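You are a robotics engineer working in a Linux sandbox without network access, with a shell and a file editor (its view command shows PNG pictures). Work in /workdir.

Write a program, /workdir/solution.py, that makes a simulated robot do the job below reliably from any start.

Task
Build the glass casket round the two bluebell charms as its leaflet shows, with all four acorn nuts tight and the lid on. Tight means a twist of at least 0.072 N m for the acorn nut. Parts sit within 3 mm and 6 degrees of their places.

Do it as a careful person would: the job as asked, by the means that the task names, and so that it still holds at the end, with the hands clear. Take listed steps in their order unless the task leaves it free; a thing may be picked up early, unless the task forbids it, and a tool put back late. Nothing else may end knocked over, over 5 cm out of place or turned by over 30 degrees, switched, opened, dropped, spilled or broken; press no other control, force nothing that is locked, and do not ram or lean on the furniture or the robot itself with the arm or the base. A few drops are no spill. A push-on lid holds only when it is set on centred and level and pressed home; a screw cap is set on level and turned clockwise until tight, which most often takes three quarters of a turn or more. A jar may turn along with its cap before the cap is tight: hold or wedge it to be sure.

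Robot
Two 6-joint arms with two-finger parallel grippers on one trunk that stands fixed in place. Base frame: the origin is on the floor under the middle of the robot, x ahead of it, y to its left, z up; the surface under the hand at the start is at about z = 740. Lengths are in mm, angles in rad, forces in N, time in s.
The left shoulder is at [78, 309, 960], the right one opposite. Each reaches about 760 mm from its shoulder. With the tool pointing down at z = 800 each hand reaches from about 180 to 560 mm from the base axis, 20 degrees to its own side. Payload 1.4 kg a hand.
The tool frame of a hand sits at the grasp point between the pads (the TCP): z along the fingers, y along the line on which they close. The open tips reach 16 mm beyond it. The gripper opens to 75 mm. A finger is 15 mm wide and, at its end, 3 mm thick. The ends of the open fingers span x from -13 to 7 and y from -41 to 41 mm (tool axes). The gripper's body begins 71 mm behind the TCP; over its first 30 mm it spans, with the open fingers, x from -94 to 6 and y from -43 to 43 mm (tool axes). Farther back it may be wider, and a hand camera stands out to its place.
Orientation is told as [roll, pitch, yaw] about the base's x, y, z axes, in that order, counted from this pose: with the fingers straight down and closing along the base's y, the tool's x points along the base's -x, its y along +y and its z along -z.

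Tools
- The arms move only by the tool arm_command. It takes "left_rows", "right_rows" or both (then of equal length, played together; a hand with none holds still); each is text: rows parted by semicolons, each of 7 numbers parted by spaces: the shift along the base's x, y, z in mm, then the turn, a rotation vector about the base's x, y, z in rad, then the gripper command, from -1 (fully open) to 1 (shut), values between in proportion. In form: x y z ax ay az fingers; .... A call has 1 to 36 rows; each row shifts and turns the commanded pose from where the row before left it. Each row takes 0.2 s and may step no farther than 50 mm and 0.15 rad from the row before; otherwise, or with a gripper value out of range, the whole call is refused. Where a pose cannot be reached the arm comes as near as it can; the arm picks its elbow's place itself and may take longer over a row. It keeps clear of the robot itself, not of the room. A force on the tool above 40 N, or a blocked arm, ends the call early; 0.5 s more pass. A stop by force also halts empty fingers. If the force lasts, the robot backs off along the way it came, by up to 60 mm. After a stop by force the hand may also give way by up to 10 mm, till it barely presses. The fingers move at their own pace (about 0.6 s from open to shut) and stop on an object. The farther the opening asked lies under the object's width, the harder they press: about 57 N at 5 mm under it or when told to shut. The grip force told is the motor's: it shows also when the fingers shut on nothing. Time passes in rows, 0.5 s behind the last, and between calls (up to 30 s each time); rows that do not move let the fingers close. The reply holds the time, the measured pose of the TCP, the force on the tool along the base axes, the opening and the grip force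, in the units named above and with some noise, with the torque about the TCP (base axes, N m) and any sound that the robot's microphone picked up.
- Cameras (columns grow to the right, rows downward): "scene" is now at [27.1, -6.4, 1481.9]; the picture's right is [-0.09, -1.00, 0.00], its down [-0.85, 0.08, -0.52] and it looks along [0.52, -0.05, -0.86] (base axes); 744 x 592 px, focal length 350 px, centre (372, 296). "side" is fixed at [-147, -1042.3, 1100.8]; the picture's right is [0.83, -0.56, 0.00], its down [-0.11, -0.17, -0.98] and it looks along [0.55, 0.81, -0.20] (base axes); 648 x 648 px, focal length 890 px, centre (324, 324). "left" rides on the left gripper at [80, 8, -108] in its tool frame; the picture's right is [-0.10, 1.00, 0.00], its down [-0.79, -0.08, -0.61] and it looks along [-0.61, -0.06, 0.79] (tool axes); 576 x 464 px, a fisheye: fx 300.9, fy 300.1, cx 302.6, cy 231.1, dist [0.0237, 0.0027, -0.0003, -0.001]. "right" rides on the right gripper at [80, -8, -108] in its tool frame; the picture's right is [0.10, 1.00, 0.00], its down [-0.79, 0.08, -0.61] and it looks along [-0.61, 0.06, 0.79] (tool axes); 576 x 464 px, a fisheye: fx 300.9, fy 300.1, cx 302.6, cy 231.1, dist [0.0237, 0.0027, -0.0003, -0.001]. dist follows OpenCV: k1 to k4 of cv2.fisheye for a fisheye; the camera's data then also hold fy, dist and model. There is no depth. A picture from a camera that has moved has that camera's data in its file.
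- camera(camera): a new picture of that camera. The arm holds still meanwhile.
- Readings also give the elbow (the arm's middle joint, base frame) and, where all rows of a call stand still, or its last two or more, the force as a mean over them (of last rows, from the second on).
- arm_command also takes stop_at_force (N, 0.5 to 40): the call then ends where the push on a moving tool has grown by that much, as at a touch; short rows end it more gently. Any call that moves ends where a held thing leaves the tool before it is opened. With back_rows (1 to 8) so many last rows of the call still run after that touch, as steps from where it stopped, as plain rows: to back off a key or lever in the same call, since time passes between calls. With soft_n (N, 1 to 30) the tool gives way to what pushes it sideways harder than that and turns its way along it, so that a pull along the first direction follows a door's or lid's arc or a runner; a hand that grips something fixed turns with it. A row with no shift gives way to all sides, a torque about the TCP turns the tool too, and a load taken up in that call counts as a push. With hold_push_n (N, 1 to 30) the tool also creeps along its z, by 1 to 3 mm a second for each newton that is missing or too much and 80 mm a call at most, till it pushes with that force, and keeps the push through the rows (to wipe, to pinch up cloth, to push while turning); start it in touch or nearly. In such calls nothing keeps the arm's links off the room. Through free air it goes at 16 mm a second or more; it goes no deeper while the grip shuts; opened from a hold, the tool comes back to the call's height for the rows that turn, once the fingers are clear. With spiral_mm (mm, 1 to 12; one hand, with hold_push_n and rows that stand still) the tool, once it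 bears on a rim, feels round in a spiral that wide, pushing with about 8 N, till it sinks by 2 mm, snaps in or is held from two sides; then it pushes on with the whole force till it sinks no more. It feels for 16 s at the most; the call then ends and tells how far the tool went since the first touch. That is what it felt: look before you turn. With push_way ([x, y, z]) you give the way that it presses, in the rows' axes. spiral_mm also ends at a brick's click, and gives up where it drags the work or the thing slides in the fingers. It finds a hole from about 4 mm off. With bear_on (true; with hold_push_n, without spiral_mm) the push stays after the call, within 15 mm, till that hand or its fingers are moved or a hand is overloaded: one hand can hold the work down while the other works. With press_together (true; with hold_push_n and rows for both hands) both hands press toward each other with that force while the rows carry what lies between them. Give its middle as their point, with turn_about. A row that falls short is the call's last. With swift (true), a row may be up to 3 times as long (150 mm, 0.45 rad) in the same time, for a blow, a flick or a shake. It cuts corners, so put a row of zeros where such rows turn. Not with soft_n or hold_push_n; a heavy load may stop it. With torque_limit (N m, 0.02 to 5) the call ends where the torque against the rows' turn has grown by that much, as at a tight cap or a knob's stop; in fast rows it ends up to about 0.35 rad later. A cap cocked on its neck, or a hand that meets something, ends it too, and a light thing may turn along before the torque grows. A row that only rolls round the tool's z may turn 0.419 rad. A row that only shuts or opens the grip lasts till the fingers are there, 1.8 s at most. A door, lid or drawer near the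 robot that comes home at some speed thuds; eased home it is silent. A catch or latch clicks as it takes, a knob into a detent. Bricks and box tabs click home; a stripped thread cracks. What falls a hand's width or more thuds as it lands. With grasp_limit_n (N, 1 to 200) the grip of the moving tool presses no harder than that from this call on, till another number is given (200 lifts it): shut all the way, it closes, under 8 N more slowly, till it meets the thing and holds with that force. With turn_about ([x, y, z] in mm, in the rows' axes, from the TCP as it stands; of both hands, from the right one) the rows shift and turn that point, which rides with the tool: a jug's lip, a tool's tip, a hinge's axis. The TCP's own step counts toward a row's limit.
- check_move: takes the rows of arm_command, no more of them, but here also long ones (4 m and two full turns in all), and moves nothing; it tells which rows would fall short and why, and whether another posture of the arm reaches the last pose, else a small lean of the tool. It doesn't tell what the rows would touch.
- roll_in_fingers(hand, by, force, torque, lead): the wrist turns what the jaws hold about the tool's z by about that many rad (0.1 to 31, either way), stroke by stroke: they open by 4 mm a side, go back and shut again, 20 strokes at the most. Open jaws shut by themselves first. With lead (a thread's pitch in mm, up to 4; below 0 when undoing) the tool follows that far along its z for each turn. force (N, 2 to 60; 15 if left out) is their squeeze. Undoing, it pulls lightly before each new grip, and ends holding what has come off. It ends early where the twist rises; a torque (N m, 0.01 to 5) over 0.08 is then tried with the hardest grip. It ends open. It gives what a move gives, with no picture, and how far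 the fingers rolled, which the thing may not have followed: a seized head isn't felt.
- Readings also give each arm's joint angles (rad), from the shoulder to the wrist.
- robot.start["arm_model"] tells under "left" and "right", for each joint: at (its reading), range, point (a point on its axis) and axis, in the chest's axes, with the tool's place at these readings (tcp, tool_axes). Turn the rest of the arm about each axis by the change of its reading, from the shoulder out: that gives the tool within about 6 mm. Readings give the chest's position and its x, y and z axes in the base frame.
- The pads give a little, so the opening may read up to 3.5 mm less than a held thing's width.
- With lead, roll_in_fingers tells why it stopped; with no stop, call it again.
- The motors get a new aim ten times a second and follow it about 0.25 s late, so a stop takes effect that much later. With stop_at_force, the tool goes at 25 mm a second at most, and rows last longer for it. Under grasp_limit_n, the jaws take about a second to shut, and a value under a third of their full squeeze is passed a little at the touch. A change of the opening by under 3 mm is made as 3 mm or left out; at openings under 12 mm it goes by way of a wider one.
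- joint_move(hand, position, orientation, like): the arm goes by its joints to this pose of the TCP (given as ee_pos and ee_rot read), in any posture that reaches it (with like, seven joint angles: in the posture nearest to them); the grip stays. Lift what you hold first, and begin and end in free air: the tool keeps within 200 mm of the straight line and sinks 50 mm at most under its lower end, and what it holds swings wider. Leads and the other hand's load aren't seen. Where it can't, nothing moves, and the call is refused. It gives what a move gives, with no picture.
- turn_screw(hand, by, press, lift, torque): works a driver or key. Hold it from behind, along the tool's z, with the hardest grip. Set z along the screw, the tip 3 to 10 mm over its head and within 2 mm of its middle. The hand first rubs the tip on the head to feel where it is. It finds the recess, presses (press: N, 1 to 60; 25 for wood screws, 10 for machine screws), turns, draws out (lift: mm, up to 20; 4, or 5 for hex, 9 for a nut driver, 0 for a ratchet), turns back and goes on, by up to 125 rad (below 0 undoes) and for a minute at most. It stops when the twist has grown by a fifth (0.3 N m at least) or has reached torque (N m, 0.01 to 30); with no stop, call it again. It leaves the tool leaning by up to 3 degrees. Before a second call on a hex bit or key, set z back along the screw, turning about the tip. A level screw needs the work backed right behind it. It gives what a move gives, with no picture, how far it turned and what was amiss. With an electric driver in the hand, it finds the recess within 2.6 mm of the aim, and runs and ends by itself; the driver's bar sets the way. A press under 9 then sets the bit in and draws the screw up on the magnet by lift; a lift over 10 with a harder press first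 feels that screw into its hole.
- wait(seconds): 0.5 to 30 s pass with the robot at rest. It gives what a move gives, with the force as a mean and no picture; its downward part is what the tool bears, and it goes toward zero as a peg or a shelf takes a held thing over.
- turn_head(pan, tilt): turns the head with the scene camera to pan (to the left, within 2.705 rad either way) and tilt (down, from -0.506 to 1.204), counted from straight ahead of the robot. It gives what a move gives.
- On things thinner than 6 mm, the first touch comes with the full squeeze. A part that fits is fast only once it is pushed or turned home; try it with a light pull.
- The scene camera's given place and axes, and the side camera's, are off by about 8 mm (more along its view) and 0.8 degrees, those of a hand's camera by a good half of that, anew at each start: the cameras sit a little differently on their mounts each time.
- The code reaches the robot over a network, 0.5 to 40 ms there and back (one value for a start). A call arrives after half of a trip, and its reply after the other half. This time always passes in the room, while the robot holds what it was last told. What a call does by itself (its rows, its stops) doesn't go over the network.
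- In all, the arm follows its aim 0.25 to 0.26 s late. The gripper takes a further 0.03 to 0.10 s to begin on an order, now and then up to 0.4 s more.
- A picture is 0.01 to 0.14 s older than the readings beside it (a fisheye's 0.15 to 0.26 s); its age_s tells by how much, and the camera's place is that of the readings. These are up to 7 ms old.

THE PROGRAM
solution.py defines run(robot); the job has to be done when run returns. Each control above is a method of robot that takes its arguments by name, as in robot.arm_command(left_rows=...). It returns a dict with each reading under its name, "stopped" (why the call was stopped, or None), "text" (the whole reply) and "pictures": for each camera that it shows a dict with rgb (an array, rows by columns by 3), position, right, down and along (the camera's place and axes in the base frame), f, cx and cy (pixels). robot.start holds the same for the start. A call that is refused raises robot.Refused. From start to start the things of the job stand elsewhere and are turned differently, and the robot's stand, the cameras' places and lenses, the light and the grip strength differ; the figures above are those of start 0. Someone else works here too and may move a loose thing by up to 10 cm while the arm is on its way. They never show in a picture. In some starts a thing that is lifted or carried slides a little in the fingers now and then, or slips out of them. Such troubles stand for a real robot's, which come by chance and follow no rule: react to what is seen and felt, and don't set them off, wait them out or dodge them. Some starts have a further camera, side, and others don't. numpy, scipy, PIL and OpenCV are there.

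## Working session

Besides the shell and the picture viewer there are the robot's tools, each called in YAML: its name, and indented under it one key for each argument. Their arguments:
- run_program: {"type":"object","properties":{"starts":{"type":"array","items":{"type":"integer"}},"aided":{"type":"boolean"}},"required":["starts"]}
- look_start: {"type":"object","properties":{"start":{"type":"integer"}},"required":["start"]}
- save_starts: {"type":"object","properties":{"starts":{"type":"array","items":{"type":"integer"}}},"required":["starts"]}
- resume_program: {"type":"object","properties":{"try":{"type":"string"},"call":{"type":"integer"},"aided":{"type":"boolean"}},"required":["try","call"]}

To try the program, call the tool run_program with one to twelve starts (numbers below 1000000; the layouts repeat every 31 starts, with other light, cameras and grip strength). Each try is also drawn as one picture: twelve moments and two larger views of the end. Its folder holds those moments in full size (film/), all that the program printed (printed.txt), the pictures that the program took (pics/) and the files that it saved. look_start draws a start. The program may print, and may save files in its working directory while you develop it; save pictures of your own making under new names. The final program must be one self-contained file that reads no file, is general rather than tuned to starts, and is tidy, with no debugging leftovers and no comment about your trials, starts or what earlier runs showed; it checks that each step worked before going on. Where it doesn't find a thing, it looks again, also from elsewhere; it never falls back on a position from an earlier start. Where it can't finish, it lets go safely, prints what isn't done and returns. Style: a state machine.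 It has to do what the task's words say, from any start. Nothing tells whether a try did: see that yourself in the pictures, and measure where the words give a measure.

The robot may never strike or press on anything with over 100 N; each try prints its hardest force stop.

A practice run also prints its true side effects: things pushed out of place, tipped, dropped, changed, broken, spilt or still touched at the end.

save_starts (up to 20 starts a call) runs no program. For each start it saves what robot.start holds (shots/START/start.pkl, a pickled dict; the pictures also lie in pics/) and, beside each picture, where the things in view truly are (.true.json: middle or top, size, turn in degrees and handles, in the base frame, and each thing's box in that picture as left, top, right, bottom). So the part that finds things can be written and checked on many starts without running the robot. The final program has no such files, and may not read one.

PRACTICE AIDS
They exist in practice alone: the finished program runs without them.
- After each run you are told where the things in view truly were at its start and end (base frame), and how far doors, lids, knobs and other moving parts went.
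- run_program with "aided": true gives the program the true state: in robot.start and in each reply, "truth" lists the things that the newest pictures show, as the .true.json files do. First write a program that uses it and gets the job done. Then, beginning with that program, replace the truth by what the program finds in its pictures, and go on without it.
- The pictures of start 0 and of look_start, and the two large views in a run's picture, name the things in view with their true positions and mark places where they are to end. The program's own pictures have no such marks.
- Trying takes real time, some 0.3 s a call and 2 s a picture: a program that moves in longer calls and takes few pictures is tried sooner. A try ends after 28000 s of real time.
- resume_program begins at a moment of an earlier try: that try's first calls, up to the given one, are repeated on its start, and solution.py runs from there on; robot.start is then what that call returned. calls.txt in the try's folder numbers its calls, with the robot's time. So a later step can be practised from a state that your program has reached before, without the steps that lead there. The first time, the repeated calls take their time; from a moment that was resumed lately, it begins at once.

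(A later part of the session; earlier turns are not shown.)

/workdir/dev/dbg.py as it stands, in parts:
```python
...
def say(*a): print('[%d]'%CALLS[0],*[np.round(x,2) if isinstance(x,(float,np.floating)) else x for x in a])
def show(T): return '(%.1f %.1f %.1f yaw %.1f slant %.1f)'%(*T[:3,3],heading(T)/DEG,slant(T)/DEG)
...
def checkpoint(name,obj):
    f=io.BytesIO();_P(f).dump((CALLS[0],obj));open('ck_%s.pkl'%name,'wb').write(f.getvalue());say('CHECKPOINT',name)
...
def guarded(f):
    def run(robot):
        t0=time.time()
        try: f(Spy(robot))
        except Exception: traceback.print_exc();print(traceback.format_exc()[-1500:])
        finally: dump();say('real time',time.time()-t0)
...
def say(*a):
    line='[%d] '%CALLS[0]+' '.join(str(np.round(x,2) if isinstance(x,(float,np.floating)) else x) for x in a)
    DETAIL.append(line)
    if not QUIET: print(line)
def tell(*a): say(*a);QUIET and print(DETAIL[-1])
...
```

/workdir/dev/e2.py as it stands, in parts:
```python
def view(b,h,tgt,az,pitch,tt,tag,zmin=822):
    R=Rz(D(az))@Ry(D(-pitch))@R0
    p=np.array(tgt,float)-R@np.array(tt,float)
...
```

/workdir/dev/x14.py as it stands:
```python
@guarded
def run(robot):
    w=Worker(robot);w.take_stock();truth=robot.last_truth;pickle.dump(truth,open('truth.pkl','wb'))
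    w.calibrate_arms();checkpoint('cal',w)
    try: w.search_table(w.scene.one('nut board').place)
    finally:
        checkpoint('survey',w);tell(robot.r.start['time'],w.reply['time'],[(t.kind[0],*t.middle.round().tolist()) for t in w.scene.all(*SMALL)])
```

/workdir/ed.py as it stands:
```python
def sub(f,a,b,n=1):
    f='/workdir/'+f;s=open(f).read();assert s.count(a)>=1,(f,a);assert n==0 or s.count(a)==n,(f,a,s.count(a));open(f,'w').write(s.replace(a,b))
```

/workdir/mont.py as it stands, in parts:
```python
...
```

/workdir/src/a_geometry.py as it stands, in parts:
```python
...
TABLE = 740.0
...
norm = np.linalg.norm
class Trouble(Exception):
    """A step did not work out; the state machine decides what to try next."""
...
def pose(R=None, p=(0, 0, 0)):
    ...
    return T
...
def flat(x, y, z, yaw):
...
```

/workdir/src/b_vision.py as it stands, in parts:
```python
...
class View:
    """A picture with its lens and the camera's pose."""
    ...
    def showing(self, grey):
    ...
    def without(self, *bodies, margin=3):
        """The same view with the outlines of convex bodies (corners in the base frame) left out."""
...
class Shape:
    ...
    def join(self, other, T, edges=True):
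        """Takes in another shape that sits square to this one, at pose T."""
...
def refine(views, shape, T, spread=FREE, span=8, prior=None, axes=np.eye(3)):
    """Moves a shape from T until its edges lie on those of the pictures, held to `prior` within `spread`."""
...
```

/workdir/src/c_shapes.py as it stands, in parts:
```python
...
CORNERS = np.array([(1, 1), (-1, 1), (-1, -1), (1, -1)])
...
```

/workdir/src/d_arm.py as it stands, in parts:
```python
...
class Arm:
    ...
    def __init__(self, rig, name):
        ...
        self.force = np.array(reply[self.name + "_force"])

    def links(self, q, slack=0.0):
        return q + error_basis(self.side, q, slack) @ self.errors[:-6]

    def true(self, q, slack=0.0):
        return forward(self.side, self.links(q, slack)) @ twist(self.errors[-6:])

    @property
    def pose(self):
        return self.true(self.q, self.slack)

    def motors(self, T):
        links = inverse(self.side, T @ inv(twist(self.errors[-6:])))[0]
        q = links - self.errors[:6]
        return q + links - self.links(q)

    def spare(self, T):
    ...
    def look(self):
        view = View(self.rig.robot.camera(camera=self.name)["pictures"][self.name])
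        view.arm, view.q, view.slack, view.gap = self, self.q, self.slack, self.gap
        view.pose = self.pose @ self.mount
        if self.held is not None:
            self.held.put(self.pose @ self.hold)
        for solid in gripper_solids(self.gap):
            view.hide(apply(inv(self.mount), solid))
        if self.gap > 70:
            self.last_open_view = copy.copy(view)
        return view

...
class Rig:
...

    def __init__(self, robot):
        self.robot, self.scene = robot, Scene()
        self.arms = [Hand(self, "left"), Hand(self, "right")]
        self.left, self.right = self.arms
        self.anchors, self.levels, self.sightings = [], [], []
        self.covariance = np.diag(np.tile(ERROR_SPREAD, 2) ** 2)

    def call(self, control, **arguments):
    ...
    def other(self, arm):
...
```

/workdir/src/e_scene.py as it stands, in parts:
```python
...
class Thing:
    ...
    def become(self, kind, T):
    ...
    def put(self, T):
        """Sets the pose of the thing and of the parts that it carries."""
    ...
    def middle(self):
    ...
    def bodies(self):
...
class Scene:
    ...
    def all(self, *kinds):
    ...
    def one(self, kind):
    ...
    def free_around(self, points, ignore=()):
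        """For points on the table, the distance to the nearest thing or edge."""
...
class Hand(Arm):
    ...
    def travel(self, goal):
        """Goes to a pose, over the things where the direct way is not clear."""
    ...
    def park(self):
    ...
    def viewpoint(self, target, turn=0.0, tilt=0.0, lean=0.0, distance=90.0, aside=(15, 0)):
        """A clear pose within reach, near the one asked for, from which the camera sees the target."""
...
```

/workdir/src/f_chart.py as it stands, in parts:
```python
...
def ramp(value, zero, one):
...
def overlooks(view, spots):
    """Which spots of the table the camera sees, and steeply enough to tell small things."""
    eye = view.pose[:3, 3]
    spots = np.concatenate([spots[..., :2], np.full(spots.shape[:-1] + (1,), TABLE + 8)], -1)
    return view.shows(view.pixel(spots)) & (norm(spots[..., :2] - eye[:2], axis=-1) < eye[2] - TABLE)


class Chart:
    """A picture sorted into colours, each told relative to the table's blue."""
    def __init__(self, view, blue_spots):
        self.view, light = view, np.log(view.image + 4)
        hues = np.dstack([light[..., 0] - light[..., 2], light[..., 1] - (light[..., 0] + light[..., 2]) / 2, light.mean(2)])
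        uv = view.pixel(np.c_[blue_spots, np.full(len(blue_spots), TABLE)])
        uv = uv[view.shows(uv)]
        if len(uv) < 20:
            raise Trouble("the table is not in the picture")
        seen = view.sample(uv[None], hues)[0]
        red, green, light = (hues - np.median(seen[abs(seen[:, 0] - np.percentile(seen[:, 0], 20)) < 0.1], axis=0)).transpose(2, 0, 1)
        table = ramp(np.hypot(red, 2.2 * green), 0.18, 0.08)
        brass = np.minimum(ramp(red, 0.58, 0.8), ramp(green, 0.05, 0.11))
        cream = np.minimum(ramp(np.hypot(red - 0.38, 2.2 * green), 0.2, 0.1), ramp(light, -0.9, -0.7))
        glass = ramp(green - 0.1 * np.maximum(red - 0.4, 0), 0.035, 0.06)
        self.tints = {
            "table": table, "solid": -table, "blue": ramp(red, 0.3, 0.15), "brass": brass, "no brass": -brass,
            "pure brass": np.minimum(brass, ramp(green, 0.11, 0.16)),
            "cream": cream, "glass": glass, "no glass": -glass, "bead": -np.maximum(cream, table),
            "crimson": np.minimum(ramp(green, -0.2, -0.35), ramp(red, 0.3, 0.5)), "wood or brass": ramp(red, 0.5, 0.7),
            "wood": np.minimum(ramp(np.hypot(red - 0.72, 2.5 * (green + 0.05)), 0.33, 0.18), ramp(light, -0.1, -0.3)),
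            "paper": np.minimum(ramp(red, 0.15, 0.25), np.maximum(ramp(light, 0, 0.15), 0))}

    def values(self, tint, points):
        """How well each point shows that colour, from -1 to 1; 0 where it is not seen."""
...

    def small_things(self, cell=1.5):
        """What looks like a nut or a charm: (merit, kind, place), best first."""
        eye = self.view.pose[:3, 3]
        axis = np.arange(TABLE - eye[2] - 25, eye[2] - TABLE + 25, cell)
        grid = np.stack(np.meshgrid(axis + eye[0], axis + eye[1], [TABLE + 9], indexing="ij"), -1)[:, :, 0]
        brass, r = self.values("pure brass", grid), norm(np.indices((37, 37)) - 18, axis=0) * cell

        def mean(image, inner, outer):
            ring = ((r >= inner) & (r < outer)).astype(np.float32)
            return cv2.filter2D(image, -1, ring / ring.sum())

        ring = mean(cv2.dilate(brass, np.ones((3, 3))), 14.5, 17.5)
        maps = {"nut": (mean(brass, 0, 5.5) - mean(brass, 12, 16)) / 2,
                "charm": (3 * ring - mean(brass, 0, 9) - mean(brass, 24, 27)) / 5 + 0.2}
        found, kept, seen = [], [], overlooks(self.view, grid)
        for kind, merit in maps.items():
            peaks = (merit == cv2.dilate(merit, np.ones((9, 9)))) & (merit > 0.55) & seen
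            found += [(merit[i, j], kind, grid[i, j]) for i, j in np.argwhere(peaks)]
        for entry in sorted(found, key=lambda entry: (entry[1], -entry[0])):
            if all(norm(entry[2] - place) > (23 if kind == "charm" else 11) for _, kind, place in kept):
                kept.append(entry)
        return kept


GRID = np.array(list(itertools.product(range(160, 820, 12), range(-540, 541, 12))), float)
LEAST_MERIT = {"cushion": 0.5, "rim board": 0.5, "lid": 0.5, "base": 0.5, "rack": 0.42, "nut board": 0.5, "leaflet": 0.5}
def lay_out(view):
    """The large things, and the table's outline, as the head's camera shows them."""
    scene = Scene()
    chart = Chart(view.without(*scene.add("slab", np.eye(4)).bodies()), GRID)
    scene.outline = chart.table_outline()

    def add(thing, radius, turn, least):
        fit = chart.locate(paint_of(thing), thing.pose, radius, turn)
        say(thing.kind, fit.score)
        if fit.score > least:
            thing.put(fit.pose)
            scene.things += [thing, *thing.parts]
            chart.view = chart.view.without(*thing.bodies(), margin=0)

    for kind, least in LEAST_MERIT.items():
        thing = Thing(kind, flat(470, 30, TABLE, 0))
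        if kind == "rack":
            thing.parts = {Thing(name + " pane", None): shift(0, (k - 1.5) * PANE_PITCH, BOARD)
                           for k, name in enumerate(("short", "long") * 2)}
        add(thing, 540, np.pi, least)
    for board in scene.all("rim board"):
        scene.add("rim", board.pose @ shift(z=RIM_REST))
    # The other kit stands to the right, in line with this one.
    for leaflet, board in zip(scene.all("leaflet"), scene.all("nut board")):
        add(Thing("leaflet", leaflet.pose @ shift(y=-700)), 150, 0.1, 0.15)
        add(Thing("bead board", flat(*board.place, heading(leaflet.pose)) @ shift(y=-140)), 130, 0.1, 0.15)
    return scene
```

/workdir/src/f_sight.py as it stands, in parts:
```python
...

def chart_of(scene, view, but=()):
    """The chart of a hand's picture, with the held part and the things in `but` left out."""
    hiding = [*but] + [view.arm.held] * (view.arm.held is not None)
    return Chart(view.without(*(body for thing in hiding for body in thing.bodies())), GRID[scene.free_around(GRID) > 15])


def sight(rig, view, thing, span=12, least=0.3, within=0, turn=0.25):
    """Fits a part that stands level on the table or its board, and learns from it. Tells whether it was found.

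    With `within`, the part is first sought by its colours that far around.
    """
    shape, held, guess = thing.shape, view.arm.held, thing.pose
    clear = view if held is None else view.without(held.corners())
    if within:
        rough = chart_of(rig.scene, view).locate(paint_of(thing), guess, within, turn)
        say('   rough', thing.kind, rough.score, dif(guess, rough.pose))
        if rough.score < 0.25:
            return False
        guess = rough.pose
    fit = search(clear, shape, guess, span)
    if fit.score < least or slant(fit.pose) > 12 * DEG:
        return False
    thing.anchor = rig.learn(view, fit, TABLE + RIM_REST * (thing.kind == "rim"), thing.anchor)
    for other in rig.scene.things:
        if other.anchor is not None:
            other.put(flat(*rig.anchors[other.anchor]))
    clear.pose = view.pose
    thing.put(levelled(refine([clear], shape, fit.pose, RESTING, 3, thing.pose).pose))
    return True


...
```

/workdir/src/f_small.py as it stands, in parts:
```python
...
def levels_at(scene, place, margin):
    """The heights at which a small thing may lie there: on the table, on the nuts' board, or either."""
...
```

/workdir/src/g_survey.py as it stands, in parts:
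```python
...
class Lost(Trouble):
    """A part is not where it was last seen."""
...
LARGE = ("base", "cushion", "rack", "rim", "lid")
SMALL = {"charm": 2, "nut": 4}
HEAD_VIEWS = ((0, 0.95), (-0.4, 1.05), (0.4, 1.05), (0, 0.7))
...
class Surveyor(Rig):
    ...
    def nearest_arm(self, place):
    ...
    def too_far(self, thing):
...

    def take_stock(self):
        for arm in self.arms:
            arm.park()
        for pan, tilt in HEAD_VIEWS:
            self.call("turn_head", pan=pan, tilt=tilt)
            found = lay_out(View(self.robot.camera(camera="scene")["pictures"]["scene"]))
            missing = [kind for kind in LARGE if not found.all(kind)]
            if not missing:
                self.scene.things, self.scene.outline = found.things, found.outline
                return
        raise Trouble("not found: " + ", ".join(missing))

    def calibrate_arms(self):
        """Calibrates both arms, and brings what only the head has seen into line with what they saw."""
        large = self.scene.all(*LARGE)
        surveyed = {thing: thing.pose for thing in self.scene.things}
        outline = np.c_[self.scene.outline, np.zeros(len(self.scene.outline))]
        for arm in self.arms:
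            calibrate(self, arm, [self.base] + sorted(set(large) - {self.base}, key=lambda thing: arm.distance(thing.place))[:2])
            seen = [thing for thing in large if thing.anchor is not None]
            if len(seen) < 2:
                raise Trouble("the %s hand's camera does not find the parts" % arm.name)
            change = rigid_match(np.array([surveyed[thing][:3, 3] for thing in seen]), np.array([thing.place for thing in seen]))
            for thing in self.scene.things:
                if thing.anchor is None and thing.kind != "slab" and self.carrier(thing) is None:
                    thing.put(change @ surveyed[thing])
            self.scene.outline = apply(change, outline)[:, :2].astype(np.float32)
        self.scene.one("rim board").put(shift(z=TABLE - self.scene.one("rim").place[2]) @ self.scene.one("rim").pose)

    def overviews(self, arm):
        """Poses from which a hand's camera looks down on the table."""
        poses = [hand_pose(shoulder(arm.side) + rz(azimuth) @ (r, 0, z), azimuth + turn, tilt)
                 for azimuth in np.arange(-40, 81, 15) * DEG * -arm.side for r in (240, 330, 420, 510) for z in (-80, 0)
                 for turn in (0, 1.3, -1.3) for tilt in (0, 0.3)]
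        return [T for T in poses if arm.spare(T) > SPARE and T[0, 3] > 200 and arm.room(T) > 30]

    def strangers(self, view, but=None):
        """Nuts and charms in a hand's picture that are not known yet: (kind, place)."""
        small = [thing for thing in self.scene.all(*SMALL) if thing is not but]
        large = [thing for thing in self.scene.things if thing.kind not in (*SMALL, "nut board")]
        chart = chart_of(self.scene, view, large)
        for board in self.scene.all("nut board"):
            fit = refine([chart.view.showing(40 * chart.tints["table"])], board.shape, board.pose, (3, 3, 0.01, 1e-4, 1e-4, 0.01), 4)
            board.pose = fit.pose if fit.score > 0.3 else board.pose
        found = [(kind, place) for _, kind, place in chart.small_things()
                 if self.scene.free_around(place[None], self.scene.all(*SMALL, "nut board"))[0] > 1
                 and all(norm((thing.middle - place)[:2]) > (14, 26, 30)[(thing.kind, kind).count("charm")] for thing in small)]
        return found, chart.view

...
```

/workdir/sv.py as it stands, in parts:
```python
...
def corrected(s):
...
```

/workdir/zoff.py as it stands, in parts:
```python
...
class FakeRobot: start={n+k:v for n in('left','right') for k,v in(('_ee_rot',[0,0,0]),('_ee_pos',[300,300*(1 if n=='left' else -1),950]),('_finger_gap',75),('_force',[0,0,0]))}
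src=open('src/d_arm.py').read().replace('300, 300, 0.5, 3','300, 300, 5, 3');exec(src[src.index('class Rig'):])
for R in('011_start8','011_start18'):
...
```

```bash
cd /workdir; python3 - <<'E'
from ed import sub
s=open('src/f_chart.py').read()
a=s.index('    def small_things');b=s.index('GRID = np.array')
s=s[:a]+'''    def small_things(self, close=True):
        """What looks like a nut or a charm: (merit, kind, place), best first."""
        eye, cell = self.view.pose[:3, 3], 1.5
        axis = np.arange(-1.2, 1.2, cell / (eye[2] - TABLE)) * (eye[2] - TABLE)
        grid = np.stack(np.meshgrid(axis + eye[0], axis + eye[1], [TABLE + 9], indexing="ij"), -1)[:, :, 0]
        r = norm(np.indices((37, 37)) - 18, axis=0) * cell

        def mean(image, inner, outer):
            ring = ((r >= inner) & (r < outer)).astype(np.float32)
            return cv2.filter2D(image, -1, ring / ring.sum())

        if close:
            brass = self.values("pure brass", grid)
            ring = mean(cv2.dilate(brass, np.ones((3, 3))), 14.5, 17.5)
            maps = {"charm": (3 * ring - mean(brass, 0, 9) - mean(brass, 24, 27)) / 5 + 0.2,
                    "nut": (mean(brass, 0, 5.5) - mean(brass, 12, 16)) / 2}
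        else:
            dark, brass = self.values("dark or brass", grid), self.values("brass", grid)
            maps = {"charm": (mean(dark, 10, 17) - mean(dark, 23, 27)) / 2 + 0.12,
                    "nut": (mean(brass, 0, 4) + mean(dark, 0, 5.5) - 2 * mean(dark, 12, 16)) / 4}
        kept, seen = [], overlooks(self.view, grid)
        for kind, merit in maps.items():
            peaks = np.argwhere((merit == cv2.dilate(merit, np.ones((9, 9)))) & (merit > 0.55) & seen)
            for i, j in sorted(peaks, key=lambda peak: -merit[tuple(peak)]):
                if all(norm(grid[i, j] - place) > (26 if other == "charm" else 11) for _, other, place in kept):
                    kept.append((merit[i, j], kind, grid[i, j]))
        return sorted(kept, key=lambda entry: -entry[0])


'''+s[b:]
s=s.replace('''0.1, 0.15)
    return scene''','''0.1, 0.15)
    large = [thing for thing in scene.things if thing.kind != "nut board"]
    chart.view = view.without(*(body for thing in large for body in thing.bodies()), margin=1)
    for merit, kind, place in chart.small_things(close=False):
        if scene.free_around(place[None], scene.all("nut board"))[0] > 3:
            say(kind, merit, place)
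            scene.add(kind, flat(*place[:2], levels_at(scene, place, 0.1)[-1], 0))
    return scene''')
s=s.replace('''            "cream": cream,''','''            "dark or brass": np.maximum(brass, np.minimum(-table, ramp(light, -0.1, -0.3))),
            "cream": cream,''')
s=s.replace("< eye[2] - TABLE)","< 1.15 * (eye[2] - TABLE))")
open('src/f_chart.py','w').write(s)
E
cat > t.py <<'E'
from sv import *
import lib
M=[];lib.say=lambda *a:M.append(a) if len(a)==3 else 0
for s in map(int,sys.argv[1:]):
    v,tr,f,old=corrected(s);t0=time.time();M.clear();sc=lay_out(v);o='';used=set()
    for k,m,p in M:
        t=min(tr.all('nut','charm'),key=lambda t:norm(t.middle[:2]-p[:2]));d=norm(t.middle[:2]-p[:2])
        o+=' %s%.2f'%(k[0],m)+('' if d<15 and t.kind==k else '!%s%d(%d,%d)'%(t.kind[0],d,*p[:2]))
        if d<20: used.add(t)
    print(s,round(time.time()-t0,1),o,'MISS',[(t.kind,t.middle.round()) for t in tr.all('nut','charm') if t not in used])
E
python3 t.py $(seq 31 41)
```

```text
31 2.5  c0.77 n0.70 n0.69 n0.63 n0.62 MISS [('charm', array([ 356., -260.,  747.]))]
32 2.5  c0.76 n0.72 c0.68 MISS [('nut', array([343.,  -3., 747.])), ('nut', array([ 375., -115.,  747.])), ('nut', array([ 550., -252.,  746.]))]
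33 2.7  n0.90 c0.84 c0.82 n0.81 n0.79 n0.69 MISS []
34 2.7  n0.92 n0.90 c0.90 c0.84 n0.83 n0.82 MISS []
35 2.4  c0.81 c0.76 n0.67 n0.61 n0.56 MISS [('nut', array([ 782., -172.,  747.]))]
36 2.2  c0.80 n0.74 n0.70 n0.66 n0.65 MISS [('charm', array([ 192., -229.,  752.]))]
37 2.2  c0.93 n0.91 n0.87 n0.85 c0.80 n0.75 MISS []
38 2.3  c0.86 n0.86 n0.83 c0.82 n0.80 n0.73 c0.60!c603(392,-786) MISS []
39 2.4  c0.72 c0.71 n0.70 n0.68 c0.68!c413(376,-790) MISS [('nut', array([618., -31., 747.])), ('nut', array([ 707., -237.,  747.]))]
40 2.4  n0.88 n0.87 n0.81 n0.80 c0.69 c0.67 MISS []
41 2.8  n0.89 c0.84 c0.84 n0.82 n0.79 n0.75 MISS []
```

```bash
cd /workdir; python3 - <<'E'
from ed import sub
sub('src/f_chart.py','(merit > 0.55) & seen','(merit > (0.55 if close else 0.3)) & seen')
sub('src/f_chart.py','''"charm": (mean(dark, 10, 17) - mean(dark, 23, 27)) / 2 + 0.12,''','''"charm": mean(dark, 10, 17) * 0.9 - mean(dark, 23, 27) * 0.4 + 0.1,''')
sub('src/f_chart.py','''if scene.free_around(place[None], scene.all("nut board"))[0] > 3:''','''if abs(place[1]) < 560 and scene.free_around(place[None], scene.all("nut board"))[0] > 3:''')
E
python3 t.py $(seq 31 41)
```

```text
31 4.3  c0.86 n0.70 n0.69 n0.63 n0.62 n0.34!c7(349,-256) n0.33!c27(370,-283) n0.32!c21(376,-263) MISS []
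32 5.4  c0.83 n0.72 c0.62 n0.50 n0.48 MISS [('nut', array([ 550., -252.,  746.]))]
33 2.4  c0.91 n0.90 c0.88 n0.81 n0.79 n0.69 MISS []
34 5.1  c1.02 n0.92 c0.91 n0.90 n0.83 n0.82 MISS []
35 9.8  c0.86 c0.85 n0.67 n0.61 n0.56 n0.41 n0.36!c24(575,-317) MISS []
36 2.6  c0.91 n0.74 n0.70 n0.66 n0.65 n0.34!c5(196,-224) n0.31!c23(322,-421) MISS []
37 3.9  c1.05 n0.91 n0.87 n0.85 c0.83 n0.75 MISS []
38 5.2  c0.95 c0.92 n0.86 n0.83 n0.80 n0.73 n0.31!c36(373,-146) MISS []
39 5.8  c0.71 n0.70 n0.68 c0.68 n0.50 n0.44 MISS []
40 4.2  n0.88 n0.87 n0.81 n0.80 c0.66 c0.63 MISS []
41 4.1  c0.93 c0.91 n0.89 n0.82 n0.79 n0.75 n0.32!c51(372,-289) n0.31!n48(370,-235) MISS []
```

```bash
cd /workdir; python3 - <<'E'
from ed import sub
s=open('src/f_chart.py').read()
a=s.index('    large = [thing for thing in scene.things if thing.kind != "nut board"]');b=s.index('    return scene',a)
s=s[:a]+s[b:]
s=s.replace('(0.55 if close else 0.3)','(0.55 if close else 0.33)')
open('src/f_chart.py','w').write(s)
s=open('src/f_sight.py').read()
s=s.replace('''def chart_of(scene, view, but=()):
    """The chart of a hand's picture, with the held part and the things in `but` left out."""
    hiding = [*but] + [view.arm.held] * (view.arm.held is not None)
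    return Chart(view.without(*(body for thing in hiding for body in thing.bodies())), GRID[scene.free_around(GRID) > 15])
''','''def chart_of(scene, view, but=(), margin=3):
    """The chart of a picture, with the things in `but` left out."""
    bodies = [body for thing in but for body in thing.bodies()]
    return Chart(view.without(*bodies, margin=margin), GRID[scene.free_around(GRID) > 15])
''').replace('chart_of(rig.scene, view).locate','chart_of(rig.scene, clear).locate')
open('src/f_sight.py','w').write(s)
s=open('src/g_survey.py').read()
a=s.index('    def take_stock');b=s.index('    def calibrate_arms')
s=s[:a]+'''    def head_view(self, pan, tilt):
        for arm in self.arms:
            if not arm.parked:
                arm.park()
        self.call("turn_head", pan=pan, tilt=tilt)
        view = View(self.robot.camera(camera="scene")["pictures"]["scene"])
        view.pose = self.head_error @ view.pose
        return view

    def take_stock(self):
        for angles in HEAD_VIEWS:
            self.first_view = self.head_view(*angles)
            found = lay_out(self.first_view)
            missing = [kind for kind in LARGE if not found.all(kind)]
            if not missing:
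                self.scene.things, self.scene.outline = found.things, found.outline
                return
        raise Trouble("not found: " + ", ".join(missing))

'''+s[b:]
s=s.replace('''    @property
    def base(self):''','''    def __init__(self, robot):
        super().__init__(robot)
        self.head_error, self.first_view = np.eye(4), None

    @property
    def base(self):''')
s=s.replace('''        self.scene.one("rim board").put(''','''        self.head_error, self.first_view.pose = change @ self.head_error, change @ self.first_view.pose
        self.scene.one("rim board").put(''')
s=s.replace('for z in (-80, 0)','for z in (-40, 60)')
a=s.index('    def strangers')
s=s[:a]+'''    def is_new(self, kind, place, but=None):
        return all(norm((thing.middle - place)[:2]) > (14, 26, 30)[(thing.kind, kind).count("charm")]
                   for thing in self.scene.all(*SMALL) if thing is not but)

    def strangers(self, view, but=None, close=True):
        """Nuts and charms in a picture that are not known yet, as (kind, place); and the view that was searched."""
        low = self.scene.all(*SMALL, "nut board")
        chart = chart_of(self.scene, view, [thing for thing in self.scene.things if thing not in low], 3 if close else 1)
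        for board in self.scene.all("nut board") if close else ():
            fit = refine([chart.view.showing(40 * chart.tints["table"])], board.shape, board.pose, (3, 3, 0.01, 1e-4, 1e-4, 0.01), 4)
            board.pose = fit.pose if fit.score > 0.3 else board.pose
        return [(kind, place) for _, kind, place in chart.small_things(close) if abs(place[1]) < 560
                and self.scene.free_around(place[None], low)[0] > 1 and self.is_new(kind, place, but)], chart.view

    def missing(self):
        """Kinds of which too few are known. What lies too far to be studied may be of either kind."""
        small = self.scene.all(*SMALL)
        doubtful = [thing for thing in small if self.too_far(thing) and not thing.studied]
        kinds = [kind for kind, count in SMALL.items()
                 for _ in range(count - sum(thing.kind == kind for thing in small if thing not in doubtful))]
        return kinds if len(kinds) > len(doubtful) else []

    def search_table(self, centre):
        """Looks over the table, first near that place, until all charms and nuts are known."""
        spots = GRID[self.scene.free_around(GRID, self.scene.all(*SMALL, "nut board")) > 4]
        weight = 1 / (1 + (norm(spots - centre[:2], axis=1) / 150) ** 2)
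        poses = [(arm, T) for arm in self.arms for T in self.overviews(arm)]

        def overlooked(view, margin):
            return np.all([overlooks(view, spots + margin * corner) for corner in CORNERS], axis=0)

        def gain(arm, T):
            arm.open_view.pose = T @ arm.mount
            return weight[overlooked(arm.open_view, 8)].sum() * (0.6 if arm.parked else 1)

        for k in range(18):
            if not self.missing():
                return
            if self.first_view is not None:
                found, self.first_view = self.strangers(self.first_view, close=False)[0], None
            elif k in (3, 9):
                found = self.strangers(self.head_view(*HEAD_VIEWS[k > 3]), close=False)[0]
            else:
                arm, T = poses.pop(np.argmax([gain(*entry) for entry in poses]))
                arm.grip = -1.0
                arm.travel(T)
                found, view = self.strangers(arm.look())
                weight[overlooked(arm.open_view, 8)] *= 0.3
                weight[overlooked(view, 14)] *= 0.1
            say('overview', k, [(k, p[:2].round()) for k, p in found])
            for kind, place in found:
                if self.missing() and self.is_new(kind, place):
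                    self.take_in(kind, place)
        if self.missing():
            raise Trouble("not found: a " + " and a ".join(self.missing()))

    def take_in(self, kind, place):
        thing = self.scene.add(kind, flat(*place[:2], levels_at(self.scene, place, 0.1)[-1], 0))
        try:
            self.study(thing)
        except Lost:
            if not (self.too_far(thing) and thing.spotted):
                self.scene.things.remove(thing)
                return
        if any(norm((other.middle - thing.middle)[:2]) < 10 for other in self.scene.all(*SMALL) if other is not thing):
            self.scene.things.remove(thing)

    def study(self, thing):
        """Looks at a charm or nut from two sides, to tell what it is and how it lies."""
        arm, views = self.nearest_arm(thing.middle), []
        arm.grip, thing.spotted = -1.0, False
        for turn in (0.7, -0.9):
            arm.travel(arm.viewpoint(thing.middle, turn, distance=55, aside=(0, 0)))
            views.append(arm.look())
            near = sorted(self.strangers(views[-1], thing)[0], key=lambda entry: norm(entry[1] - thing.middle))
            if len(views) == 1 and near and norm(near[0][1] - thing.middle) < 35:
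                thing.become(near[0][0], flat(*near[0][1][:2], thing.place[2], 0))
            spread = 15 if len(views) == 1 else 8
            levels = levels_at(self.scene, thing.middle, spread)
            fit = (fit_nut if thing.kind == "nut" else fit_charm)(views, thing.middle, levels, spread)
            say('   study', thing.kind, fit.score, show(fit.pose), [(k, p[:2].round()) for k, p in near[:1]])
            thing.spotted = True
            if fit.score > (0.55 if thing.kind == "nut" else 0.18):
                thing.pose = fit.pose
            elif len(views) == 2:
                raise Lost(thing)
        thing.studied = True
'''
open('src/g_survey.py','w').write(s)
sub('src/d_arm.py','last_open_view','open_view')
sub('dev/dbg.py',"except Exception: traceback.print_exc();print(traceback.format_exc()[-1500:])","except Exception: print(traceback.format_exc()[-600:])")
sub('dev/x14.py',"tell(robot.r.start['time'],w.reply['time'],[(t.kind[0],*t.middle.round().tolist()) for t in w.scene.all(*SMALL)])","tell(len(w.scene.all('nut')),len(w.scene.all('charm')))")
sub('dev/x14.py',"checkpoint('cal',w)","")
E
python3 build.py dbg x14 QUIET=True
```

```text
(no output)
```

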